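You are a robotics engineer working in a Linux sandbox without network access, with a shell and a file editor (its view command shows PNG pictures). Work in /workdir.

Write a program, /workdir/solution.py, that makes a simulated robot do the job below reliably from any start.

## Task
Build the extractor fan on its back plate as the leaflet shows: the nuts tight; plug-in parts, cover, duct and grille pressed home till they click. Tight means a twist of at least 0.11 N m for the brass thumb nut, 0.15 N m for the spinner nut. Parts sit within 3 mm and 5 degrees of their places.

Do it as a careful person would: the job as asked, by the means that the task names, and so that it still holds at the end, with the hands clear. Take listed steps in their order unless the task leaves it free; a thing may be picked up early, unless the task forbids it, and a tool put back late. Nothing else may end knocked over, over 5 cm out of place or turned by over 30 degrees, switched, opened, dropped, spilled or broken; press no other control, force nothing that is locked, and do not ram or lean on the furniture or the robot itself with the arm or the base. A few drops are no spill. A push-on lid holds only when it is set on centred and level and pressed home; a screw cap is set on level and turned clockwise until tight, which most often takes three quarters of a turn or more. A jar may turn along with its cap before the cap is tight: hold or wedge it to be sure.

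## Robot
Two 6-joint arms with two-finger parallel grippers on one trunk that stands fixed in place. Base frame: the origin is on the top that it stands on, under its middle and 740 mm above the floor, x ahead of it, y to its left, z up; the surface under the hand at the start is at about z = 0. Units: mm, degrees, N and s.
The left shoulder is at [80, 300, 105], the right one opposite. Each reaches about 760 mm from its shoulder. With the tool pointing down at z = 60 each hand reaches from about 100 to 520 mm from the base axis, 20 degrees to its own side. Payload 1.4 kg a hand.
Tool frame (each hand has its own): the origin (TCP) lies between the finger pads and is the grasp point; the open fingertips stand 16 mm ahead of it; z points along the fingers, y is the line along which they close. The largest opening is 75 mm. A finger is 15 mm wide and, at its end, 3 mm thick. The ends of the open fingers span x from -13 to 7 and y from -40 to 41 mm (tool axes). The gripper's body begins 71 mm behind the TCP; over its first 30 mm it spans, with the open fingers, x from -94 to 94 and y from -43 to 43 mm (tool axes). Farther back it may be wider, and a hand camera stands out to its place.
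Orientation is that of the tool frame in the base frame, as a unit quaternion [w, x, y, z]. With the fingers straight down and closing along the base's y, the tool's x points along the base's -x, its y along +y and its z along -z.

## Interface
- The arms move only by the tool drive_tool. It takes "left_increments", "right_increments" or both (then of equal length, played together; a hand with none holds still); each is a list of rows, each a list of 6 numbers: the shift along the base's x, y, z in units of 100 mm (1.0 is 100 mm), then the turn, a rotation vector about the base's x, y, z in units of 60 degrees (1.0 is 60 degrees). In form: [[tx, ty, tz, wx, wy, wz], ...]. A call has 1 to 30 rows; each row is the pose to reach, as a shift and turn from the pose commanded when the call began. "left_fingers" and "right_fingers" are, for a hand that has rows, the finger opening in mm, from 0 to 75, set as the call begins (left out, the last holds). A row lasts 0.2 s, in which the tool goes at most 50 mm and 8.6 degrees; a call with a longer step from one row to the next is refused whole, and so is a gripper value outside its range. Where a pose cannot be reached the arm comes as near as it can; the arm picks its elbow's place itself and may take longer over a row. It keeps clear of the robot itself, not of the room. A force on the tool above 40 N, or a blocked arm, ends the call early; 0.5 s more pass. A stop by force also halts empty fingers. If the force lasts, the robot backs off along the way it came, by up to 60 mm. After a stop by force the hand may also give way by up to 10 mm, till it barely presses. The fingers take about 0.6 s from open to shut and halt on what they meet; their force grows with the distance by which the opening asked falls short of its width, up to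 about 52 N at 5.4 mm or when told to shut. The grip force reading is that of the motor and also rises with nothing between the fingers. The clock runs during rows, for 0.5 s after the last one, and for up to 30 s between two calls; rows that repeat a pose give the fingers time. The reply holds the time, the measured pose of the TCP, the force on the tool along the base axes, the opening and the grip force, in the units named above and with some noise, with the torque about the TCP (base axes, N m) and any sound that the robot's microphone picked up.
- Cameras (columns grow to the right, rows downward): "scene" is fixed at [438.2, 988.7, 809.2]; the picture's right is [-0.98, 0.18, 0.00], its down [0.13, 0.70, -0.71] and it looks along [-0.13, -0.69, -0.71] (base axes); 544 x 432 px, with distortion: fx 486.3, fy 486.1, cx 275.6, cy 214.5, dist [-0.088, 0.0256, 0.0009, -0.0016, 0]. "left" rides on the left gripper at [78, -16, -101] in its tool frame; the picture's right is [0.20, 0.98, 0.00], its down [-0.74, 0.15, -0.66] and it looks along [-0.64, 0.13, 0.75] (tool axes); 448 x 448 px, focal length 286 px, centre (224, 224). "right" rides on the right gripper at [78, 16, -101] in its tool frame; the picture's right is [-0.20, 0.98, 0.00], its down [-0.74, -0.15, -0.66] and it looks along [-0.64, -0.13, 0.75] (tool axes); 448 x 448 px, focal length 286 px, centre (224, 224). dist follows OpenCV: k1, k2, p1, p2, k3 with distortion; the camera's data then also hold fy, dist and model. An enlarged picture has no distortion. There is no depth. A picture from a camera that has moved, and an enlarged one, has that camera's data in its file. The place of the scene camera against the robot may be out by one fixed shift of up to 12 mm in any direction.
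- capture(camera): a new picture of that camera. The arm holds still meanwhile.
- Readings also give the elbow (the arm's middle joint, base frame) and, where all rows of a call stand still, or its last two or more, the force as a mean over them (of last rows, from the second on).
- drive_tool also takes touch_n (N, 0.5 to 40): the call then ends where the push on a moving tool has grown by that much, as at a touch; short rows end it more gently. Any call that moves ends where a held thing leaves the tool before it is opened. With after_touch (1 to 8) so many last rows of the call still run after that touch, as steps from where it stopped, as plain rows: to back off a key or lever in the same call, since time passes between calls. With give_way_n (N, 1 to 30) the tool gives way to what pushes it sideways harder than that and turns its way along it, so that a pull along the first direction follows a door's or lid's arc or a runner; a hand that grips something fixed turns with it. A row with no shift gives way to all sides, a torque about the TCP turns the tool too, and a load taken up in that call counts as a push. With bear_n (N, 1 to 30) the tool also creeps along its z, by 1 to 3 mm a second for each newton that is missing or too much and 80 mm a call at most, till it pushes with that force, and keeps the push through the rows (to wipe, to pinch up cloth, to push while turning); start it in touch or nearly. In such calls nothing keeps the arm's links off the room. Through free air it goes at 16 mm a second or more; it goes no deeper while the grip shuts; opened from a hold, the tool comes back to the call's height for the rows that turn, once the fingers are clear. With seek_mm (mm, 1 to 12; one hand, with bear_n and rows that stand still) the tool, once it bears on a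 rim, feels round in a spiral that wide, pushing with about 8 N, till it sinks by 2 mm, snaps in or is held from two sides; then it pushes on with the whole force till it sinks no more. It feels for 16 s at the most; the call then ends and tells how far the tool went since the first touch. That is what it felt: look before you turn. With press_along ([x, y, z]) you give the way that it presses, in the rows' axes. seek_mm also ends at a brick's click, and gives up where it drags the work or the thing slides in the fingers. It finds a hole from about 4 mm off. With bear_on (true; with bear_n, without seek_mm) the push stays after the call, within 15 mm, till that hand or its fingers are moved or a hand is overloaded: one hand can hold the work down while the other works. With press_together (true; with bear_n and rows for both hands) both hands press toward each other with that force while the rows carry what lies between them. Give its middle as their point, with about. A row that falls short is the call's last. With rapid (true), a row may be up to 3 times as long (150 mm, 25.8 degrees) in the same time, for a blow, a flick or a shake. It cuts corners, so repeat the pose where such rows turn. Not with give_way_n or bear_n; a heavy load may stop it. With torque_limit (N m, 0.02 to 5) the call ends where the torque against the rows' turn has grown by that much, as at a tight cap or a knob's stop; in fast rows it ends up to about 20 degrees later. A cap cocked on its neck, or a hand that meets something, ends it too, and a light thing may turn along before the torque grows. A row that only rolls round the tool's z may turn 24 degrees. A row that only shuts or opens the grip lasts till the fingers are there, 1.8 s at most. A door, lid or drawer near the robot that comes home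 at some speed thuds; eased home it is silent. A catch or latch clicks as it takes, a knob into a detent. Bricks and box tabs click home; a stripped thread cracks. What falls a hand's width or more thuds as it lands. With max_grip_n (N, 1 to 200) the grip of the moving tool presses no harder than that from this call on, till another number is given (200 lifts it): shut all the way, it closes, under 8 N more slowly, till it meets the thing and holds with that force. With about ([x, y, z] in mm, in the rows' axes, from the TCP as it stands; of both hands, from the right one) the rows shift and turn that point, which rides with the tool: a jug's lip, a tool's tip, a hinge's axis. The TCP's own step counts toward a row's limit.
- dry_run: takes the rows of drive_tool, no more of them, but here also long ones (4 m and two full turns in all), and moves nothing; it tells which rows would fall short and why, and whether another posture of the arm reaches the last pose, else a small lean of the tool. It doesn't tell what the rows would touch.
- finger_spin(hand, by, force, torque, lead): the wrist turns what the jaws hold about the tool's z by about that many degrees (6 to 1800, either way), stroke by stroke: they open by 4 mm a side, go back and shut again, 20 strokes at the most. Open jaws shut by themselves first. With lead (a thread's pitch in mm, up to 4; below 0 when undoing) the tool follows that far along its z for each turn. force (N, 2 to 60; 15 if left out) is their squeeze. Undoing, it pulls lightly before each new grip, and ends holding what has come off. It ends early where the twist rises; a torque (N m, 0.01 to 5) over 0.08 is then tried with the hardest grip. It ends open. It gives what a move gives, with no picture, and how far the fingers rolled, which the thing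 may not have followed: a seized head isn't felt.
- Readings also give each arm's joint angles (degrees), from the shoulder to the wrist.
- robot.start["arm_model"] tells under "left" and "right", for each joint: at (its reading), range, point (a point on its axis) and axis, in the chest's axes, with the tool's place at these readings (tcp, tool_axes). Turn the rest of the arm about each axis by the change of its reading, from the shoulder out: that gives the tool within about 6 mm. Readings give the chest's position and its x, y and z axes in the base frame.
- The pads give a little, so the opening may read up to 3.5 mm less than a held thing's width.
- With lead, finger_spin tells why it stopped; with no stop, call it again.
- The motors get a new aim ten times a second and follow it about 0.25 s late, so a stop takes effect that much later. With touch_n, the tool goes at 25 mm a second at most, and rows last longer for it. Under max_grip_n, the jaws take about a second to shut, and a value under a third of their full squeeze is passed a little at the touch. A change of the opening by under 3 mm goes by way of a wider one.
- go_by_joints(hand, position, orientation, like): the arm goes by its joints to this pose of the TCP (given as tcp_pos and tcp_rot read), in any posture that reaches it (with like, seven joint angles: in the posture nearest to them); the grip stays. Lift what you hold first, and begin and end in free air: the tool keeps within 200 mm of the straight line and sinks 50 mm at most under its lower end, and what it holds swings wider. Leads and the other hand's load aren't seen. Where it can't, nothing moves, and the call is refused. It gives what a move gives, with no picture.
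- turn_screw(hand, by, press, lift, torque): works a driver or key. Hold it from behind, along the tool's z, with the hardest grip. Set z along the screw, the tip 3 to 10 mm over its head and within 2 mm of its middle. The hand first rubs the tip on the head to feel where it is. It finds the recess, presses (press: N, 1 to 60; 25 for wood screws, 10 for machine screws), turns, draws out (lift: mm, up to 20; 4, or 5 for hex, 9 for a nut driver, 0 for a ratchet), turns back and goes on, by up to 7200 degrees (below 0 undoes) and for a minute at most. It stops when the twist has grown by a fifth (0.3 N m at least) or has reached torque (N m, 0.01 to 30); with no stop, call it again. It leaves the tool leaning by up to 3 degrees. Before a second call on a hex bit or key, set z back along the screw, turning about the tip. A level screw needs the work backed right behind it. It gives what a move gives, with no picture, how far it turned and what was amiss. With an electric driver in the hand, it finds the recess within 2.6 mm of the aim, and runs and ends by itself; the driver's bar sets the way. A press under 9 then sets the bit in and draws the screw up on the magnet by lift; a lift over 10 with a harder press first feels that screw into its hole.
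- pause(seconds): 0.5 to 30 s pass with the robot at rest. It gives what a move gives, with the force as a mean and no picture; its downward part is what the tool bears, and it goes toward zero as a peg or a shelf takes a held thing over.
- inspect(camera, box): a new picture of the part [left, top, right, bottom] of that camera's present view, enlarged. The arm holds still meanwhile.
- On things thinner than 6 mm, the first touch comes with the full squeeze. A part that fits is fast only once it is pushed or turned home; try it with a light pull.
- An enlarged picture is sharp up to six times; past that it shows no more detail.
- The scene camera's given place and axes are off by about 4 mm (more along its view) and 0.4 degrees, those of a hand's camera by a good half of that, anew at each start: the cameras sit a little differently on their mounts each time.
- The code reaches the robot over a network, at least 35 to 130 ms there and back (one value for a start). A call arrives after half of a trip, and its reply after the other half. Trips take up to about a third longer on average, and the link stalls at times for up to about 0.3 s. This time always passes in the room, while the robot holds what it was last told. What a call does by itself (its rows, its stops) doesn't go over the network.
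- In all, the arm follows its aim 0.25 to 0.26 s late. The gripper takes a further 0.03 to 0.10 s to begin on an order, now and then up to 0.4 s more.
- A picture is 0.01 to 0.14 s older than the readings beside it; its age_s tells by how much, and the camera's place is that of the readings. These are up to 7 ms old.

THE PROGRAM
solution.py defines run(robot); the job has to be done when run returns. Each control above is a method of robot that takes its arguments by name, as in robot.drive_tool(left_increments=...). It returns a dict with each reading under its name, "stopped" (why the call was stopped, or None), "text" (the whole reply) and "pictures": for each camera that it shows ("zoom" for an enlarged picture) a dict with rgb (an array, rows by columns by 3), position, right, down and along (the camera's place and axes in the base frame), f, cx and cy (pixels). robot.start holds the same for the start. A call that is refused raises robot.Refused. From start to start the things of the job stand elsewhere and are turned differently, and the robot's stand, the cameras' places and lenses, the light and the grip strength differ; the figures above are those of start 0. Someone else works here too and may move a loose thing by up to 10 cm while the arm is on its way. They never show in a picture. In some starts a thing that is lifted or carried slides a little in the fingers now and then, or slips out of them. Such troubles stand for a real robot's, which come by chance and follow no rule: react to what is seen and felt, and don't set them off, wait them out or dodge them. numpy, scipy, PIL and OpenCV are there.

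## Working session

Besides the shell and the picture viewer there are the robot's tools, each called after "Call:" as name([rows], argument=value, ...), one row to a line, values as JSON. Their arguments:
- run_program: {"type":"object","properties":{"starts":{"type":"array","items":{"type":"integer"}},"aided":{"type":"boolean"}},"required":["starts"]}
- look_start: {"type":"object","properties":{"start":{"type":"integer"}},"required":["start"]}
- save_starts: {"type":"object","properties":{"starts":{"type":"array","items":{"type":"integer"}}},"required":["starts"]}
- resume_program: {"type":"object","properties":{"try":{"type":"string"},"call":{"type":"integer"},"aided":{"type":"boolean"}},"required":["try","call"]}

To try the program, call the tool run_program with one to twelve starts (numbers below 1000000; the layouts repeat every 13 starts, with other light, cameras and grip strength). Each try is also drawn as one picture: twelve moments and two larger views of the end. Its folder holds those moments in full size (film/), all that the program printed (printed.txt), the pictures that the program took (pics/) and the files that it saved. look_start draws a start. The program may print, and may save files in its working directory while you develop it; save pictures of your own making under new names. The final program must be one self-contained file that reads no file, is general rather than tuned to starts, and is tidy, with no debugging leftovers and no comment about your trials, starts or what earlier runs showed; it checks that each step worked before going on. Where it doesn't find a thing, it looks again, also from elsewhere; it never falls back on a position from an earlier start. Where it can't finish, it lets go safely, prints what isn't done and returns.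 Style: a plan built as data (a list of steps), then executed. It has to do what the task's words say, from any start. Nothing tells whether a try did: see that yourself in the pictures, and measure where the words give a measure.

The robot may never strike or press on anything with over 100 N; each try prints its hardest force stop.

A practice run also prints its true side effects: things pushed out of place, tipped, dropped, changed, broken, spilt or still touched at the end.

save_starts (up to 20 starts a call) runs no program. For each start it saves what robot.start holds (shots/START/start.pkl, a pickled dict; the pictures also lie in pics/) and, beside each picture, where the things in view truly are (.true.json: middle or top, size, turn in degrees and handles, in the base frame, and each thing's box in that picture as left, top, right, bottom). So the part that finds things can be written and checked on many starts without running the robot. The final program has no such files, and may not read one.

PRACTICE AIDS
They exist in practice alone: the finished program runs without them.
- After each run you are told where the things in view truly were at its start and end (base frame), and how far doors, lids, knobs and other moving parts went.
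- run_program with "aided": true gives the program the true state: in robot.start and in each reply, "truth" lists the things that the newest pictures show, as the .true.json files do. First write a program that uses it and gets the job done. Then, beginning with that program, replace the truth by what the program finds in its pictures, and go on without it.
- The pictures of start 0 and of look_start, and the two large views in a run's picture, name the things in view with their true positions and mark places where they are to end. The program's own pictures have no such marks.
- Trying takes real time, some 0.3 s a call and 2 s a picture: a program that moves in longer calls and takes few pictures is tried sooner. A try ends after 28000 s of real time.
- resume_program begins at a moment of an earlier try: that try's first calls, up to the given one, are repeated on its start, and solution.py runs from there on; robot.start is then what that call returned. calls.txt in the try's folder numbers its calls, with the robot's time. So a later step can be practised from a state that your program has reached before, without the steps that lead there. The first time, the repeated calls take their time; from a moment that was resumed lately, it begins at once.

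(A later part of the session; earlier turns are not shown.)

```bash
cd /workdir; cat src/l_fitting.py src/m_plan.py
```

```text
# ---------------------------------------------------------------------------------------------- fitting

@dataclass(eq=False)
class Step:
    """One part to fit, with its foot at a place in the plate's frame.

    It comes straight down from `start` mm over its seat, meets its guide at `entry` mm, and slides down to `rest`
    mm with a push of some N. The guide belongs to the plate, or to the fitted part `onto`. As its finish it is
    "laid" there, "pressed" till it clicks, "let go and pressed" from above, or "screwed" down a thread of some
    pitch till it holds a twist (N m). The hand leans by `tilt` degrees at the most.
    """
    name: str
    at: tuple
    start: float
    entry: float
    finish: str
    onto: str = None
    rest: float = 0.0
    push: float = 3.0
    tilt: float = 31.0
    pitch: float = 1.0
    twist: float = 0.0

    @property
    def kind(self):
        return KINDS[self.name]

    @property
    def seat(self):
        return pose(self.at)


SCREW_TILT = -15  # A hand that leans so has its wrist over the nut, and turns it with the wrist alone.

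WRIST_DRAG = 0.09  # N m that the wrist's own friction adds to a twist

LIGHT_PRESSES, HARD_PRESSES = (4, 8, 12), (17, 24)  # N

# Large parts that latch in one exact place. Once fitted they show where the plate is, much of which they hide.
LANDMARKS = ("cover", "duct")

# Where a part feels for its guide, along and across the camera's line of sight.
PROBES = ((0, 0), (0.8, 0), (-0.8, 0), (0, 0.8), (0, -0.8), (1.7, 0), (-1.7, 0))


def screw_yaw(T):
    """The turn about the vertical of a tool that leans as it does for screwing."""
    return yaw_of(T @ pose(R=turn(Y * SCREW_TILT) @ DOWN).T)


def lowest_tip(T):
    """The point of the shut fingers, in the tool's frame, that stands lowest."""
    return np.array(min(([x, 0, TIP] for x in (FINGER[0][1], 7)), key=lambda tip: T[2, :3] @ tip))


class Fitter(Handler):
    """Brings parts home on the plate with the left hand. `work` is the plate's pose as that hand sees it just now."""

    def __init__(self, robot):
        super().__init__(robot)
        self.buttons = {}  # For each latched part that lies open: the tool's pose, on the plate, that presses it.

    @property
    def catches(self):
        """How many more catches hold than did as this attempt at a step began."""
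        return self.left.catches + self.right.catches

    def stroke_range(self, step):
        """The longest range of yaw, from its counter-clockwise end, through which the hand can turn a nut."""
        grip = next(grip for grip in grips_of(step.kind) if grip.tilt == SCREW_TILT)
        space, yaws = self.space(self.left, grip.width + 9, loaded=False), np.arange(0, 360, 4)
        turns = [[self.plate @ step.seat @ standing(0, 0, yaw - screw_yaw(grip.T), height) @ grip.T
                  for height in (0, step.rest)] for yaw in yaws]
        free = [way_cost(space, poses, 2.5) < np.inf for poses in turns]
        lengths = [next(n for n in range(len(yaws)) if not free[k - n]) for k in range(len(yaws))]
        if max(lengths) < 12:
            raise Trouble(f"there is no room to turn the {step.name}")
        first = yaws[np.argmax(lengths)]
        return first, first - 4 * (max(lengths) - 1)

    def seating(self, step):
        """A function that gives, for a grip, the least cost of fitting the part with it and the part's pose for that."""
        known = {}
        first, last = self.stroke_range(step) if step.finish == "screwed" else (0, 0)

        def cost_of(T, grip):
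            key = (T[:3].round(1) + 0.0).tobytes()
            if key not in known:
                poses = [shifted(self.plate @ T, Z * h) for h in (0, step.entry, step.start)]
                known[key] = way_cost(self.space(self.left, grip.width + 8, loaded=False),
                                      poses + [backed(poses[0], grip.back)], 1.5)
            return known[key]

        @lru_cache(None)
        def best(grip):
            seats = [step.seat @ standing(0, 0, yaw) for yaw in np.arange(0, 360, step.kind.period or 12)]
            if step.finish == "screwed":
                seats = [seat for seat in seats
                         if grip.tilt == SCREW_TILT and (first - screw_yaw(seat @ grip.T)) % 360 < first - last]
            if abs(grip.tilt) > step.tilt or grip.only_to_carry:
                seats = []
            return min(((cost_of(seat @ grip.T, grip), seat) for seat in seats), key=lambda option: option[0],
                       default=(np.inf, None))

        return best

    def fetch(self, step):
        """Gets a part into the left hand, by way of a free spot if need be. Gives the pose that it is to have."""
        self.park(self.right)
        seating = self.seating(step)

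        def direct(part):
            return part.upright and self.choose_grip(self.left, part, lambda grip: seating(grip)[0])

        def handy(part):
            return direct(part) or not part.upright and any(
                self.choose_grip(arm, part, lambda grip: 0.0 if grip.ends @ part.up < 0.5 else np.inf) for arm in self.arms)

        for _ in range(6):
            parts = self.find(step.kind) or self.uncover(step.kind)
            self.park(self.right)
            for part in parts:
                grip = direct(part)
                if grip:
                    self.pick(self.left, part, grip)
                    return seating(grip)[1]
            self.bring_near(min(parts, key=lambda part: min(norm(part.centre - arm.chain.base) for arm in self.arms)), handy)
        raise Trouble(f"the left hand cannot take the {step.name}")

    def sight(self, step, seat, doubt):
        """Fits the plate, whose place is in doubt by so many mm, to new pictures. Gives the pictures."""
        arm = self.left
        corners, entry = step.kind.model.corners, self.work @ seat @ pose(Z * step.entry)
        points = carry(entry, corners * (1, 1, 0)), carry(arm.tool @ arm.held.T if arm.held else self.work @ seat, corners)
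        views = [arm.picture(), self.close_view(arm, np.vstack(points))]
        marks = [part for part in self.fitted if part.kind.name in LANDMARKS]
        bodies = [Body(PLATE, self.work)] + [part.body(self.work) for part in marks]
        others = self.hiding() + [part.body(self.work, True) for part in self.fitted if part not in marks]
        found = fit(views, arm.camera, bodies, others, entry, doubt * np.repeat([1, 0.2], 3), [2 * doubt, 1.5, 1.2, 0.8])
        if found.match < 0.65:
            slid = slid_across(views[0], arm.camera, bodies[0], bodies[1:] + others, bodies[0].middle, 15)
            again = fit(views, arm.camera, bodies, others, entry, np.repeat([6, 1], 3), [7, 5, 3, 2, 1.2, 0.8],
                        twist_of(inverse(entry) @ slid @ entry))
            found = again if again.match > found.match + 0.03 else found
        if found.match < 0.5:
            raise Trouble("the back plate cannot be made out")
        self.work = found.move @ self.work
        if arm.held:
            assembly = [Body(PLATE, self.work)] + [part.body(self.work) for part in self.fitted]
            if self.watch_held(arm, views[1], assembly) < POOR / 2:
                raise Trouble(f"the {step.name} cannot be made out in the fingers")
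            if norm(turn_of(arm.hold.T @ arm.held.T)[:2]) > 15:
                raise Trouble(f"the {step.name} has swung between the fingers")
        return views

    def hiding(self):
        arm = self.left
        return [self.hand(arm)] + [part.body(unsure=True) for part in self.loose] + ([arm.held.body(arm.tool, True)] if arm.held else [])

    def fit_fitted(self, part, views, doubt):
        """Fits a part on the plate to some pictures. Gives its pose in the plate's frame, and the fit."""
        rest = [Body(PLATE, self.work)] + [other.body(self.work) for other in self.fitted if other is not part]
        found = fit(views, self.left.camera, [part.body(self.work)], self.hiding() + rest, self.work @ part.T, doubt, [2, 1.2, 0.8])
        return inverse(self.work) @ found.move @ self.work @ part.T, found

    def over(self, seat, height):
        """The tool's pose at which the held part stands at a height over a seat; a round part may keep its turn."""
        held, seat = self.left.held, self.work @ seat
        yaw = 0 if held.kind.period else yaw_of(inverse(seat) @ self.left.tool @ held.T)
        return seat @ standing(0, 0, yaw, height) @ inverse(held.T)

    def height(self, seat):
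        return (inverse(self.work @ seat) @ self.left.tool @ self.left.held.T)[2, 3]

    def bear(self, goal, force, point):
        """Takes the tool toward a pose while a point of it pushes down with a force."""
        arm = self.left
        q = arm.chain.solve(goal, -1.0)
        if q is None:
            raise Trouble("the left arm cannot reach")
        self.check_move(arm, arm.push(q, -force * Z, point, 4 + int(norm(gap(arm.tool, goal)[:3]) / 4)))

    def bear_down(self, seat, height, force):
        """Pushes the held part toward a height over its seat."""
        self.bear(self.over(seat, height), force, self.left.held.T[:3, 3])

    def approach(self, step, seat):
        """Brings the held part close over its guide. Gives its seat, which follows the part that it goes onto."""
        arm, self.work = self.left, self.plate
        self.travel(arm, arm.chain.solve(shifted(self.plate @ seat, Z * step.start) @ inverse(arm.held.T), 0.5))
        views = self.sight(step, seat, 2.0)
        for guide in (part for part in self.fitted if part.kind.name == step.onto):
            T, found = self.fit_fitted(guide, views, [0.7, 0.7, 0.1, 0.1, 0.1, 1.0])
            if found.match > 0.5 and found.count > 60:
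                guide.T = T
            seat = shifted(seat, (guide.T[:3, 3] - seat[:3, 3]) * (1, 1, 0))
        if step.start > step.entry + 20:
            self.slide(arm, self.over(seat, step.entry + 14), 10.0)
            self.sight(step, seat, 1.5)
        return seat

    def sink(self, step, seat):
        """Pushes the held part down from the mouth of its guide. Gives whether it went as far as it should."""
        if step.finish == "pressed":
            for force in LIGHT_PRESSES:
                self.bear_down(seat, 0, force)
                if self.catches > 0:
                    return True
            self.left.relax()
            self.sight(step, seat, 0.8)
            return self.height(seat) < step.entry / 2 - 0.5
        for height in sorted({max(step.entry - 8, step.rest), step.rest}, reverse=True):
            self.bear_down(seat, height, step.push)
            if self.height(seat) > height + 1 + step.entry / 5:
                return False
        return True

    def insert(self, step, seat):
        """Sets the held part into its guide and pushes it down; where it stands on the rim, it tries a little aside."""
        arm = self.left
        sight = unit(carry(inverse(self.work), arm.camera[:3, 3]) * (1, 1, 0) - seat[:3, 3] * (1, 1, 0))
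        for along, across in PROBES:
            aim = shifted(seat, along * sight + across * np.cross(Z, sight))
            self.slide(arm, self.over(aim, step.entry + 5), 8.0)
            for _ in range(2):
                self.sight(step, seat, 0.8)
                shoulder = arm.trim(self.over(aim, step.entry), arm.held.T[:3, 3], 0.25, above=4.0)
            if norm((inverse(self.work @ aim) @ arm.tool @ arm.held.T)[:2, 3]) > 3:
                continue
            arm.lower(shoulder + 1.3 * (step.push > 0))
            if self.sink(step, seat):
                return
            arm.relax()
        raise Trouble(f"the {step.name} does not go in")

    def screw(self, step, seat):
        """Turns the held nut down by long strokes, gripped too lightly to do harm, and tightens it by short, firm ones."""
        arm, grip, axis = self.left, self.left.hold, self.work @ pose(seat[:3, 3])
        opening, (first, last) = grip.width + 9, self.stroke_range(step)
        arm.held = None

        def yaw():
            return first + 30 - (first + 30 - screw_yaw(inverse(axis) @ arm.tool)) % 360

        def stroke(end, spin, fingers, wait=4, **options):
            """Turns the hand about the nut. Gives how far it turned clockwise, and the twist that it ended with."""
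            start, height = yaw(), max(0, step.rest - step.pitch * turned / 360)
            path = [arm.chain.solve(axis @ standing(0, 0, angle - screw_yaw(grip.T), height) @ grip.T, -1.0)
                    for angle in np.linspace(start, end, int(abs(end - start) / 4) + 2)]
            if any(q is None for q in path):
                self.let_go(arm, opening)
                raise Trouble(f"the hand cannot turn the {step.name}")
            path = [q + arm.strain(-1.5 * Z * (fingers == 0), np.zeros(3), q) for q in path]
            rows = arm.rows_along(path, 50, spin)
            if arm.drive(path[:1] * wait + rows + rows[-1:] * 2, fingers, **options):
                arm.grip(opening)
                arm.anchor()
            return start - yaw(), arm.reply["left_moment"][2] - WRIST_DRAG

        turned, due, misses, twists = 0, 360 * step.rest / step.pitch - 15, 0, []
        while turned < 720 * step.rest / step.pitch and misses < 3:
            if turned < due - 10:
                by, twist = stroke(max(last, yaw() - due + turned), 7.4, 0, max_grip_n=3800 * step.twist / grip.width)
                due, twists = turned if twist > 0.7 * step.twist else due, []
            else:
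                by, twist = stroke(yaw() - (5 if twists and twists[-1] > step.twist else 10), 3, 0, 0 if twists else 6, max_grip_n=200)
                twists.append(twist)
            turned += by
            held = abs(arm.opening - grip.width) < 5
            if held and twists and (twist > 2 * step.twist or len(twists) > 4 and min(twists[-5:]) > 1.3 * step.twist):
                return
            if len(twists) > 7 and max(twists[-4:]) < 0.6 * step.twist:
                due = turned + 180
            if not held:
                due, misses = turned, misses + 1
            if not held or yaw() < last + (10 if twists else 40):
                stroke(first, 11, opening, rapid=True)
                twists = []
        self.let_go(arm, opening)
        raise Trouble(f"the {step.name} does not get tight")

    def press_on(self, button, wanted):
        """Presses with the fingertips, harder till so many catches have taken."""
        arm, above, touching = self.left, self.left.tool, self.work @ button
        arm.grip(2)
        self.slide(arm, shifted(touching, 6 * Z), 6.0)
        for force in LIGHT_PRESSES + HARD_PRESSES:
            if force in LIGHT_PRESSES or self.catches < wanted:
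                self.bear(touching, force, lowest_tip(touching))
        arm.relax()
        self.slide(arm, above, 8.0)

    def secure(self):
        """Presses the latched parts home again if a catch has been heard to let go."""
        for step, button in self.buttons.items():
            poses = [shifted(self.plate @ button, height * Z) for height in (25, 6)]
            if self.catches < 0 and way_cost(self.space(self.left, 2), poses, 2.0) < np.inf:
                self.work = self.plate
                self.travel(self.left, self.left.chain.solve(poses[0]), 2)
                self.sight(step, step.seat, 2.0)
                self.press_on(button, -1)
        if self.catches < 0:
            print("A catch has let go, and has not taken again.")
        self.left.catches = self.right.catches = 0

    def latch(self, step, seat, held, held_at):
        """Makes sure that a part that has just been let go has clicked home; else it is taken out again."""
        grip = inverse(self.work) @ held_at
        top = carry(grip, PINCH) * (1, 1, 0) + carry(seat, step.kind.model.high) * Z
        button = shifted(grip, top - carry(grip, lowest_tip(grip)))
        if self.catches < 1:
            self.press_on(button, 1)
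        if self.catches < 1:
            self.take_back(held, held_at)
            if step.kind in self.fallen:
                self.fallen[step.kind] = -Z
            raise Trouble(f"the {step.name} does not click home")
        self.left.catches -= 1
        self.fitted.append(Part(step.kind, seat))
        self.buttons = {other: T for other, T in self.buttons.items()
                        if step.kind.model.distance(carry(inverse(seat) @ T, lowest_tip(T))) > 3} | {step: button}

    def take_back(self, held, held_at):
        """Grips a part again that has just been let go."""
        arm = self.left
        arm.grip(arm.hold.width + 9)
        self.slide(arm, held_at, 8.0)
        arm.grip(0, 5)
        arm.held = held

    def confirm(self, step, part):
        """Looks, from elsewhere too if need be, whether a part that has been let go sits in its place."""
        arm, others = self.left, None
        self.fitted.append(part)
        for _ in range(4):
            with suppress(Trouble):
                if others:
                    self.travel(arm, others.pop(len(others) // 2))
                T, found = self.fit_fitted(part, self.sight(step, part.T, 1.5), [1, 1, 1, 0.5, 0.5, 3])
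                if found.count > 30 and found.match > POOR and norm(T[:3, 3] - part.T[:3, 3]) < 3:
                    return
            others = others or self.viewpoints(arm, part.body(self.work).middle)
        self.fitted.remove(part)
        self.unseen = np.maximum(self.unseen, 3 * around(self.plate[:3, 3], 150))
        raise Trouble(f"the {step.name} is not in its place")

    def install(self, step):
        """Carries out a step of the plan."""
        arm = self.left
        self.secure()
        seat = self.approach(step, self.fetch(step))
        self.insert(step, seat)
        held, held_at = arm.held, arm.tool
        if step.finish == "screwed":
            self.screw(step, seat)
        self.let_go(arm, arm.hold.width + 9)
        if step.finish.endswith("pressed"):
            self.latch(step, seat, held, held_at)
        else:
            yaw = yaw_of(inverse(self.work @ seat) @ held_at @ held.T)
            self.confirm(step, Part(step.kind, seat @ standing(0, 0, yaw)))

    def empty_hands(self):
        """Gets both hands clear, and puts down what they hold."""
        for arm in self.arms:
            self.back_off(arm)
            if arm.held:
                self.put_down(arm)

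    def persist(self, action, *arguments):
        """Carries out an action; after a mishap it starts afresh."""
        for _ in range(8):
            try:
                self.empty_hands()
                return action(*arguments)
            except (Trouble, self.robot.Refused) as trouble:
                print(f"Trying again: {trouble}.")
        raise Stuck("there have been too many mishaps")

    def withdraw(self):
        """Puts down what is held, and takes the hands away from the work."""
        for action in (self.empty_hands, self.empty_hands, lambda: self.park(self.left), lambda: self.park(self.right)):
            try:
                action()
            except (Trouble, self.robot.Refused) as trouble:
                print(trouble)


# ---------------------------------------------------------------------------------------------- the job

PLAN = [
    *(Step("grommet", stud + DECK * Z, 35, 25, "laid") for stud in STUDS),
    Step("motor", (0, 0, DECK + 2), 33, 15, "laid"),
    *(Step("thumb nut", stud + (DECK + 13) * Z, 24, 12, "screwed", rest=6, pitch=1.0, twist=0.11) for stud in STUDS),
    Step("damp sensor", (SOCKET_X, -40, DECK), 18, 6.3, "pressed", tilt=15),
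    Step("timer", (SOCKET_X, 0, DECK), 18, 6.3, "pressed", tilt=15),
    Step("capacitor", (SOCKET_X, 40, DECK), 18, 6.3, "pressed", tilt=15),
    Step("cover", (SOCKET_X, 0, DECK), 42, 4.6, "pressed", tilt=15),
    Step("impeller", (0, 0, DECK + 38), 51, 42, "laid", onto="motor"),
    Step("spinner nut", (0, 0, DECK + 68), 21, 12, "screwed", onto="motor", rest=7.5, pitch=1.25, twist=0.15),
    Step("duct", (0, 0, DECK), 96, 6, "pressed"),
    Step("grille", (0, 0, DECK + 84.2), 45, 7.8, "let go and pressed", rest=3.5, push=0),
]


def run(robot):
    fitter, left_to_do = Fitter(robot), list(PLAN)
    try:
        fitter.draw_in()
        fitter.persist(fitter.survey)
        while left_to_do:
            fitter.persist(fitter.install, left_to_do[0])
            print("Fitted:", left_to_do.pop(0).name)
        fitter.persist(fitter.secure)
    except (Stuck, Trouble, robot.Refused) as trouble:
        print(f"Stopped: {trouble}. Not done: {', '.join(step.name for step in left_to_do)}.")
    fitter.withdraw()
```

```bash
cd /workdir; ls runs | tail -15; grep -v "    look\|stroke\|| None | \['stops so far" runs/050_start53/log.txt | awk '$1>=880' | cut -c1-260 | head -120
```

```text
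048_start42
048_start45
049_start40
050_start52
050_start53
050_start54
050_start55
050_start56
050_start57
050_start58
050_start59
050_start60
050_start61
050_start62
050_start64
  933       reply left w 25.9 [353.7 361.   63. ] F [-0.8, 0.1, -0.4] | stopped in row 14 (left hand): the arm was blocked (hand on something outside); the commanded pose is now the measured one | ['stops so far: 1', 'stopped in row 14 (left hand): the arm was
  997    sight m 0.90 394 jump [-0.7  0.5  0. ] d042
  997    fitted? thumb nut m 0.76 271 off [-0.1 -0.1 -0.4 -0.1  0.2  0.1] sd [0.1 0.3 0.4 0.3 0.3 3. ]
  997 PRINT Fitted: thumb nut
  997 STEP 6 thumb nut
 1003   pick left thumb nut [140. 279.] tilt 38 skew 0
 1009    loose thumb nut m 0.59 76 moved [-4.  -0.7  0.   0.   0.   0. ] rise -2.1 up [0. 0. 1.] d043
 1014     trim 2 pulses, off [ 2.8  0.6  1.5  0.7 -1.6 -1.4] droop [ 0.  -0.4  0.   0.   0.   0. ]
 1020 TROUBLE Trouble('the thumb nut has slipped in the fingers, or out of them') ['install', 'fetch', 'bring_near', 'pick', 'slide', 'check_move', 'check_hold']
 1020 PRINT Trying again: the thumb nut has slipped in the fingers, or out of them.
 1020 STEP 6 thumb nut
 1022       reply right w 9.7 [ 255.7 -337.2  170.4] F [0.1, 1.1, 0.3] | stopped in row 1 (left hand): the held thing left the tool; the commanded pose is now the measured one | ['stops so far: 1', 'stopped in row 1 (left hand): the held thing left the tool; t
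 1024 TROUBLE Trouble('the right arm was stopped: stopped in row 1 (left hand): the held thing left the tool; the commanded pose is now the measured one') ['install', 'fetch', 'find', 'search', 'look_around', 'travel', 'check_move']
 1024 PRINT Trying again: the right arm was stopped: stopped in row 1 (left hand): the held thing left the tool; the commanded pose is now the measured one.
 1025 STEP 6 thumb nut
 1030     notice pic 100 + thumb nut(167,320|0.34)up[0. 1. 0.] -
 1030    loose thumb nut m 0.46 120 moved [ -4.9 -21.3   0.    0.    0.  174. ] rise -2.3 up [0. 1. 0.] d044
 1046     notice pic 103 + thumb nut(170,318|0.50)up[0. 1. 0.] -
 1046    loose thumb nut m 0.63 115 moved [ -7.4 -18.4   0.    0.    0.  179.7] rise -3.3 up [0. 1. 0.] d045
 1061   pick left thumb nut [163. 300.] tilt 31 skew 0 up [0. 1. 0.] -> [0. 0. 1.]
 1066    loose thumb nut m 0.73 83 moved [-3.2 -1.5  0.   0.   0.   0.4] rise 0.7 up [0. 1. 0.] d046
 1074     trim 4 pulses, off [ 3.2  3.1  2.1  1.5 -1.7  0.9] droop [-0.2  0.   0.   0.   0.  -0.4]
 1074 TROUBLE Trouble('the fingers do not get to the thumb nut') ['install', 'fetch', 'bring_near', 'pick']
 1074 PRINT Trying again: the fingers do not get to the thumb nut.
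 1076 STEP 6 thumb nut
 1081   pick left thumb nut [160. 298.] tilt 31 skew 0 up [0. 1. 0.] -> [0. 0. 1.]
 1086    loose thumb nut m 0.79 82 moved [-0.1  0.3  0.   0.   0.  -0.2] rise 0.2 up [0. 1. 0.] d047
 1092     trim 2 pulses, off [ 2.6  2.4  1.5  1.2 -1.   0. ]
 1098    held w 14.9 m 0.87 off [ 0.9  1.3  2.3  0.1 -0.1  0.5] d048
 1104   put_down left thumb nut
 1115     trim 0 pulses, off [ 0.3  0.7  3.  -0.1  0.2  0. ]
 1122    put at [263.  78.] up [0. 0. 1.] [([260.0, 83.0, 11.0], -40.0, 0)]
 1122   pick left thumb nut [263.  78.] tilt -15 skew 0
 1127    loose thumb nut m 0.97 135 moved [-2.3  4.1  0.   0.   0.   0. ] rise -1.6 up [0. 0. 1.] d049
 1135     trim 4 pulses, off [ 0.1 -0.5  1.7 -0.5  0.   0.2]
 1141    held w 15.5 m 0.82 off [-0.8  0.9 -1.4 -0.4 -0.9  0.3] d050
 1146    sight m 0.91 921 jump [-0.5  1.  -0.6] held 0.72 rel [-1.8 -1.2 22.5] lean [ 0.1 -0.4] yaw 0.2 d051
 1148    sight m 0.90 891 jump [ 0.1  0.1 -0.1] held 0.72 rel [ 0.  -1.4 18.2] lean [0.1 0.1] yaw 0.5 d052
 1150     trim 2 pulses, off [ 0.7 -0.1  3.4  0.2 -0.7  0. ]
 1150    sight m 0.90 869 jump [-0.2 -0.6 -0.2] held 0.71 rel [ 0.9 -0.4 15.6] lean [-0.5  0.5] yaw 0.6 d053
 1153     trim 3 pulses, off [ 1.  -0.1  3.5 -0.1 -0.7 -0.1]
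 1157    push to 6 3.0 N -> rel [0.  0.1 5.3] F [4.1, -1.2, 6.4] catches 0 w 15.4
 1344    sight m 0.89 1019 jump [0.  0.6 0.6] d054
 1344    fitted? thumb nut m 0.80 269 off [-0.1 -0.2 -0.2  0.   0.1  0.2] sd [0.2 0.3 0.3 0.3 0.3 3. ]
 1344 PRINT Fitted: thumb nut
 1344 STEP 7 damp sensor
 1344   pick left damp sensor [156. -56.] tilt 0 skew 0
 1353    loose damp sensor m 0.92 75 moved [1.1 1.6 0.  0.  0.  0.4] rise -2.6 up [0. 0. 1.] d055
 1360     trim 4 pulses, off [-0.4 -0.6  1.1 -0.6  0.1  0.1]
 1366    held w 19.0 m 0.94 off [ 1.8  0.5  0.9  0.2  0.6 -0.7] d056
 1374    sight m 0.90 716 jump [-1.9  1.1 -1.3] held 0.95 rel [-0.9 -3.4 15.3] lean [ 0.1 -0.2] yaw -0.0 d057
 1377    sight m 0.90 681 jump [ 0.   0.2 -0.1] held 0.93 rel [-0.3 -1.1  9.3] lean [0.3 0.2] yaw -0.0 d058
 1378     trim 1 pulses, off [ 0.7 -0.3  2.7 -0.3 -0.1  0. ]
 1378    sight m 0.90 686 jump [ 0.  -0.2 -0.3] held 0.96 rel [-0.1 -0.7  9.4] lean [0.3 0.1] yaw -0.0 d059
 1378     trim 0 pulses, off [ 0.7 -0.2  3.1 -0.3 -0.1  0. ]
 1382       reply left w 19.0 [340.7 223.5  45.3] F [2.9, -1.8, 6.3] | None | ['heard: snap', 'stops so far: 1']
 1382    push to 0 4 N -> rel [-0.3  0.   0.2] F [2.9, -1.8, 6.3] catches 1 w 19.0
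 1388 PRINT Fitted: damp sensor
 1388 STEP 8 timer
 1388   pick left timer [348. 134.] tilt 0 skew 0
 1392    loose timer m 0.99 117 moved [-3.   0.3  0.   0.   0.   0. ] rise -2.9 up [0. 0. 1.] d060
 1403     trim 7 pulses, off [ 0.4  0.   1.5  0.1 -0.4 -0.4] droop [-0.1  0.   0.   0.   0.   0. ]
 1409    held w 27.2 m 0.97 off [-0.9  0.9  0.2  0.1  0.8 -0.1] d061
 1413    sight m 0.79 636 jump [-1.8  1.8 -2.7] held 0.84 rel [ 2.   1.7 17. ] lean [-0.1 -0.1] yaw 0.4 d062
 1415    sight m 0.89 672 jump [-0.2 -1.   0.2] held 0.91 rel [-1.4  1.3  8.7] lean [-0.2 -0.3] yaw 0.5 d063
 1422     trim 7 pulses, off [ 0.8 -0.2  2.2 -0.4 -0.2 -0.1]
 1422    sight m 0.92 642 jump [ 0.3  0.5 -0.1] held 0.76 rel [0.6 0.5 8.6] lean [-0.4 -0.3] yaw -0.1 d064
 1432     trim 9 pulses, off [ 0.7 -0.4  3.1 -0.5 -0.4 -0.1] droop [0.  0.  0.  0.5 0.  0. ]
 1435    push to 0 4 N -> rel [ 0.3 -0.3  1.8] F [1.6, -0.1, 9.7] catches 0 w 27.2
 1437       reply left w 27.2 [378.  223.7  43.5] F [-1.3, 0.1, 12.3] | None | ['heard: snap', 'stops so far: 1']
 1437    push to 0 8 N -> rel [ 0.2 -0.4 -2.2] F [-1.3, 0.1, 12.3] catches 1 w 27.2
 1443 PRINT Fitted: timer
 1443 STEP 9 capacitor
 1446   pick right capacitor [ 486. -124.] tilt 0 skew 0
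 1455    loose capacitor m 0.97 116 moved [-0.9 -0.2  0.   0.   0.   0. ] rise -0.6 up [0. 0. 1.] d065
 1460     trim 2 pulses, off [-0.1  0.2  2.7  0.2 -0.1 -0.1]
 1466    held w 16.2 m 0.95 off [ 0.6  0.2  2.1  0.   0.  -0.2] d066
 1475   put_down right capacitor
 1485     trim 1 pulses, off [ 2.   0.9  5.3  0.5 -0.7  0.2]
 1492    put at [281.  20.] up [0. 0. 1.] [([279.0, 21.0, 16.0], -35.0, 0)]
 1496   pick left capacitor [281.  20.] tilt 0 skew 0
 1502    loose capacitor m 0.96 116 moved [-2.   1.4  0.   0.   0.   0. ] rise -3.5 up [0. 0. 1.] d067
 1504     trim 0 pulses, off [ 0.4  0.2  1.8 -0.3 -0.1  0.2]
 1510    held w 16.5 m 0.97 off [0.6 0.6 0.8 0.4 0.7 0.1] d068
 1515    sight m 0.87 410 jump [-2.   1.  -3.3] held 0.92 rel [-0.3  2.4 18. ] lean [-0.3 -0.4] yaw 0.8 d069
 1518    sight m 0.89 406 jump [ 0.2 -0.5  0. ] held 0.93 rel [-1.3  1.  10.1] lean [ 0.  -0.3] yaw 1.1 d070
 1519     trim 1 pulses, off [ 0.7 -0.2  3.7 -0.5 -0.2  0. ]
 1519    sight m 0.90 394 jump [-0.3  0.1 -0.1] held 0.94 rel [ 0.   1.  10.1] lean [-0.4 -0.3] yaw 1.1 d071
 1519     trim 0 pulses, off [ 1.  -0.2  3.8 -0.5 -0.2  0. ]
 1523       reply left w 16.5 [419.8 222.4  45.7] F [4.3, -1.0, 7.7] | None | ['heard: snap', 'stops so far: 1']
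 1523    push to 0 4 N -> rel [ 0.9  0.6 -0.8] F [4.3, -1.0, 7.7] catches 1 w 16.5
 1529 PRINT Fitted: capacitor
 1529 STEP 10 cover
 1533   pick left cover [655. -31.] tilt -56 skew 24
 1539    loose cover m 0.81 36 moved [ 7.8  9.4  0.   0.   0.  20.2] rise -4.4 up [0. 0. 1.] d072
 1539 TROUBLE Trouble('the cover needs another grip') ['install', 'fetch', 'bring_near', 'pick', 'reach_for']
 1539 PRINT Trying again: the cover needs another grip.
 1539 STEP 10 cover
 1547   pick left cover [663. -22.] tilt -56 skew 12
 1553    loose cover m 0.44 52 moved [3.9 3.6 0.  0.  0.  6.9] rise 0.1 up [0. 0. 1.] d073
 1553 TROUBLE Trouble('the cover is not where it was') ['install', 'fetch', 'bring_near', 'pick', 'reach_for']
 1553 PRINT Trying again: the cover is not where it was.
 1553 STEP 10 cover
 1564   pick left cover [654. -29.] tilt -56 skew 24
 1570    loose cover m 0.89 102 moved [-4.5  0.5  0.   0.   0.   3. ] rise -5.6 up [0. 0. 1.] d074
 1584     trim 9 pulses, off [ 0.1 -0.4  2.6 -0.2  0.   0.4] droop [ 0.   0.  -0.5  0.3  0.   0. ]
 1590    WATCH m 0.00 best 0.68 moved [-2.4  0.5 15.7  0.8  5.5  0.2] d075
 1590    held w 42.8 m 0.68 off [-1.   0.5 16.   1.1  5.6  0.5] d076
 1597   put_down left cover
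 1607     trim 0 pulses, off [ 1.3  1.6  5.8  0.3 -0.5  0.2]
 1614    put at [382. 544.] up [0. 0. 1.] [([379.0, 540.0, 21.0], 124.0, 0)]
 1614   pick left cover [382. 544.] tilt 0 skew 0
 1620    loose cover m 0.98 113 moved [-4.9 -3.6  0.   0.   0.   0.5] rise -3.3 up [0. 0. 1.] d077
 1629     trim 5 pulses, off [-0.2  0.2  2.2 -0.5  0.   0.2] droop [0.  0.  0.  0.3 0.  0. ]
 1636    held w 43.2 m 0.91 off [-1.4  1.1  1.2 -0.6 -0.2  0. ] d078
 1641    WATCH m 0.24 best 0.82 moved [0.3 0.3 0.1 0.1 0.6 0.3] d079
 1641    sight m 0.93 598 jump [-2.1  1.  -2.2] held 0.82 rel [ 0.4 -2.6 42.6] lean [ 0.4 -0.3] yaw -0.3 d080
 1644    WATCH m 0.58 best 0.83 moved [ 0.1 -0.3  0.  -0.1  0.  -0.4] d081
 1644    sight m 0.91 583 jump [-0.1 -1.  -0.1] held 0.83 rel [ 1.5 -1.4 15.8] lean [0.  0.1] yaw 0.6 d082
 1646    sight m 0.92 544 jump [ 0.2 -0.2 -0.4] held 0.69 rel [ 1.2 -1.6 10.6] lean [0. 0.] yaw 0.4 d083
```

```bash
cd /workdir; awk '$1>=780 && $1<=1000' runs/050_start53/log.txt | cut -c1-210 | grep -v "| None | \['stops so far" | head -60; echo ......; grep -v "    look\|stroke\|| None | \['stops so far" runs/050_start53/log.txt | awk '$1>=1646' | cut -c1-330 | head -40
```

```text
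  780 STEP 5 thumb nut
  780   pick left thumb nut [387. 435.] tilt -15 skew 0
  784    loose thumb nut m 0.82 132 moved [-0.4  0.2  0.   0.   0.   0. ] rise -1.7 up [0. 0. 1.] d037
  784     look left pic 88 [338. 341. 124.]
  789     trim 2 pulses, off [ 0.9  0.4  2.3  0.4 -0.2  0.2]
  795    held w 15.1 m 0.71 off [-2.3  0.8 -3.4  0.4 -1.3  0.2] d038
  799    sight m 0.89 470 jump [-1.   0.4 -0.6] held 0.71 rel [-1.6  0.6 23.5] lean [0.2 0.3] yaw 0.9 d039
  801    sight m 0.92 422 jump [0.1 0.4 0. ] held 0.64 rel [ 0.5 -0.6 15.8] lean [0.3 0.4] yaw 1.0 d040
  805     trim 4 pulses, off [ 0.5 -0.1  2.4 -0.1 -0.5  0. ]
  805    sight m 0.91 420 jump [-0.1  0.6  0.1] held 0.63 rel [ 0.8 -0.3 14.4] lean [-0.5 -0.1] yaw 1.0 d041
  808     trim 2 pulses, off [ 0.8  0.2  4.5  0.3 -0.8  0. ]
  811    push to 6 3.0 N -> rel [-0.3  0.2  5. ] F [4.6, 0.9, 4.5] catches 0 w 15.1
  818     stroke {'max_grip_n': 24.58823529411765} z 61.3 q6 -114 w 15.1 g 27.7 Mz 0.05 [([358.0, 358.0, 48.0], 55.0, 0)]
  833     stroke {'max_grip_n': 24.58823529411765} z 62.7 q6 -114 w 15.2 g 20.0 Mz 0.04 [([358.0, 358.0, 47.0], -169.0, 0)]
  849     stroke {'max_grip_n': 24.58823529411765} z 62.2 q6 -114 w 15.3 g 20.7 Mz 0.08 [([358.0, 358.0, 46.0], -33.0, 0)]
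  866     stroke {'max_grip_n': 24.58823529411765} z 61.7 q6 -115 w 15.0 g 26.5 Mz 0.07 [([358.0, 358.0, 46.0], 102.0, 0)]
  882     stroke {'max_grip_n': 24.58823529411765} z 61.6 q6 -114 w 15.2 g 20.9 Mz 0.07 [([358.0, 358.0, 45.0], -123.0, 0)]
  897     stroke {'max_grip_n': 24.58823529411765} z 60.2 q6 -114 w 15.2 g 20.4 Mz 0.07 [([358.0, 358.0, 44.0], 12.0, 0)]
  913     stroke {'max_grip_n': 24.58823529411765} z 59.8 q6 -114 w 15.2 g 20.7 Mz 0.05 [([358.0, 358.0, 44.0], 147.0, 0)]
  929     stroke {'max_grip_n': 24.58823529411765} z 59.4 q6 -114 w 15.2 g 20.9 Mz 0.08 [([358.0, 358.0, 43.0], -77.0, 0)]
  933       reply left w 25.9 [353.7 361.   63. ] F [-0.8, 0.1, -0.4] | stopped in row 14 (left hand): the arm was blocked (hand on something outside); the commanded pose is now the measured one | ['stops so fa
  938     stroke {'max_grip_n': 24.58823529411765} z 60.7 q6 -114 w 14.9 g 25.8 Mz 0.08 [([358.0, 358.0, 43.0], -82.0, 0)]
  954     stroke {'max_grip_n': 24.58823529411765} z 58.5 q6 -114 w 15.4 g 26.2 Mz 0.05 [([358.0, 358.0, 43.0], 56.0, 0)]
  969     stroke {'max_grip_n': 24.58823529411765} z 57.9 q6 -84 w 14.8 g 26.7 Mz 0.1 [([358.0, 358.0, 42.0], -139.0, 0)]
  978     stroke {'max_grip_n': 200} z 59.0 q6 102 w 15.7 g 54.1 Mz 0.04 [([358.0, 358.0, 42.0], -148.0, 0)]
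  981     stroke {'max_grip_n': 200} z 58.9 q6 92 w 15.7 g 53.8 Mz 0.04 [([358.0, 358.0, 42.0], -158.0, 0)]
  983     stroke {'max_grip_n': 200} z 58.9 q6 82 w 15.7 g 54.0 Mz 0.1 [([358.0, 358.0, 42.0], -167.0, 0)]
  985     stroke {'max_grip_n': 200} z 58.5 q6 72 w 15.7 g 54.1 Mz 0.1 [([358.0, 358.0, 42.0], -177.0, 0)]
  987     stroke {'max_grip_n': 200} z 58.9 q6 63 w 15.0 g 53.8 Mz 0.25 [([358.0, 358.0, 42.0], -180.0, 0)]
  989     stroke {'max_grip_n': 200} z 58.8 q6 59 w 14.9 g 54.3 Mz 0.18 [([358.0, 358.0, 42.0], -180.0, 0)]
  991     stroke {'max_grip_n': 200} z 58.9 q6 52 w 14.8 g 54.2 Mz 0.68 [([358.0, 358.0, 42.0], 180.0, 0)]
  997    sight m 0.90 394 jump [-0.7  0.5  0. ] d042
  997    fitted? thumb nut m 0.76 271 off [-0.1 -0.1 -0.4 -0.1  0.2  0.1] sd [0.1 0.3 0.4 0.3 0.3 3. ]
  997 PRINT Fitted: thumb nut
  997 STEP 6 thumb nut
......
 1646    sight m 0.92 544 jump [ 0.2 -0.2 -0.4] held 0.69 rel [ 1.2 -1.6 10.6] lean [0. 0.] yaw 0.4 d083
 1650     trim 4 pulses, off [ 1.   0.9  6.8 -0.3 -0.7  0.2] droop [ 0.   0.   0.   0.  -0.4  0. ]
 1650    WATCH m 0.60 best 0.90 moved [0.  0.2 0.  0.1 0.  0.2] d084
 1650    sight m 0.91 541 jump [ 0.4  0.9 -0.1] held 0.90 rel [ 0.2 -0.6 11.5] lean [0.3 0.8] yaw -0.1 d085
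 1665     trim 14 pulses, off [-0.6  0.2  4.3 -0.5 -0.1  0. ] droop [ 0.   0.   0.1  0.  -0.4  0. ]
 1668    push to 0 4 N -> rel [-0.6  1.8  3.9] F [3.6, -0.1, 11.6] catches 0 w 43.2
 1670       reply left w 43.3 [379.  224.   53.2] F [5.2, -1.7, 16.8] | None | ['heard: snap', 'stops so far: 1']
 1670    push to 0 8 N -> rel [ 0.8 -0.5  0.7] F [5.2, -1.7, 16.8] catches 1 w 43.3
 1677 PRINT Fitted: cover
 1677 STEP 11 impeller
 1677   pick left impeller [446.  60.] tilt 0 skew 0
 1684    loose impeller m 0.89 314 moved [ 0.7 -0.1  0.   0.   0.   0.2] rise -3.7 up [0. 0. 1.] d086
 1689     trim 2 pulses, off [ 0.5 -0.2  1.7  0.   0.1  0.2]
 1695    held w 37.9 m 0.90 off [ 0.7  0.8 -0.9  0.  -0.1  1.2] d087
 1700    sight m 0.94 505 jump [-1.5  1.4 -1.7] held 0.90 rel [ 0.9  2.6 49.9] lean [-0.2 -0.1] yaw 0.6 d088
 1700    fitted? motor m 0.41 123 off [ 0.5 -0.3  0.   0.   0.  -1.1] sd [0.1 0.2 0.1 0.1 0.1 0.2]
 1703    sight m 0.95 471 jump [-0.3  0.5 -0.1] held 0.90 rel [ 0.7  1.2 43.1] lean [-0.2  0.1] yaw 0.2 d089
 1717     trim 14 pulses, off [ 3.4  0.4  4.4 -0.1 -1.3  0. ] droop [ 0.   0.  -0.3  0.   0.   0. ]
 1717    sight m 0.95 484 jump [ 0.2 -0.2  0. ] held 0.92 rel [-0.5  3.2 46.4] lean [ 0.  -1.2] yaw 0.0 d090
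 1731     trim 14 pulses, off [ 1.6 -0.1  4.6 -0.2 -0.9  0.1] droop [ 0.   0.  -0.3  0.   0.   0. ]
 1735    push to 34 3.0 N -> rel [-0.1 -0.2 27.5] F [4.3, 0.4, 1.9] catches 0 w 37.9
 1738    push to 0.0 3.0 N -> rel [-0.5 -0.4 -0.6] F [5.2, 0.2, 9.1] catches 0 w 37.9
 1744    sight m 0.91 485 jump [-0.2 -0.8  0. ] d091
 1744    fitted? impeller m 0.86 548 off [ 0.  -0.6  0.4 -0.3 -0.2  0.4] sd [0.  0.1 0.1 0.1 0.1 0.1]
 1744 PRINT Fitted: impeller
 1744 STEP 12 spinner nut
 1744   pick left spinner nut [164.  34.] tilt -15 skew 0
 1752    loose spinner nut m 0.85 67 moved [-3.4  3.3  0.   0.   0.   0. ] rise -0.5 up [0. 0. 1.] d092
 1757       reply left w 41.3 [158.6  40.1  18.5] F [0.0, 0.8, 1.2] | stopped in row 2 (left hand): the force on the tool passed its limit at 40 N (the readings are from after the stop); the commanded pose is now the measured one | ['stops so far: 2, the hardest at 40 N', 'stopped in row 2 (left hand): the force on the tool pass
 1759     trim 4 pulses, off [-0.8  0.6 -1.3  0.7  0.  -0.2] droop [0.4 0.  0.3 0.  0.  0. ]
 1765    held w 24.6 m 0.74 off [-0.2  0.7  1.3  0.2  0.2 -0.2] d093
 1771    sight m 0.83 367 jump [ 0.   0.5 -1.1] held 0.93 rel [ 0.   0.8 21.3] lean [ 0.  -0.1] yaw 0.1 d094
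 1771    fitted? motor m 0.72 98 off [-0.7 -0.6  0.   0.   0.  -0.1] sd [0.1 0.1 0.1 0.1 0.1 0.3]
 1773    sight m 0.84 368 jump [-0.3  0.7  0.1] held 0.90 rel [-0.4  0.2 16.2] lean [ 0.  -0.1] yaw 0.1 d095
 1780     trim 7 pulses, off [ 0.  -0.1  5.6  0.2 -0.9  0. ]
 1780    sight m 0.84 357 jump [ 0.1 -0.3  0.1] held 0.95 rel [ 0.1  0.2 17.5] lean [-0.6  0.8] yaw 0.1 d096
 1786     trim 5 pulses, off [-0.1 -0.1  5.4  0.2 -0.9  0.1]
 1789    push to 7.5 3.0 N -> rel [0.1 0.7 6.7] F [4.9, -0.4, 4.9] catches 0 w 24.6
 1970    sight m 0.92 335 jump [ 0.1 -0.6  0.2] d097
 1970    fitted? spinner nut m 0.95 148 off [ 0.1 -0.5 -0.2  0.  -0.1  0.3] sd [0.2 0.2 0.3 0.5 0.5 2.9]
```

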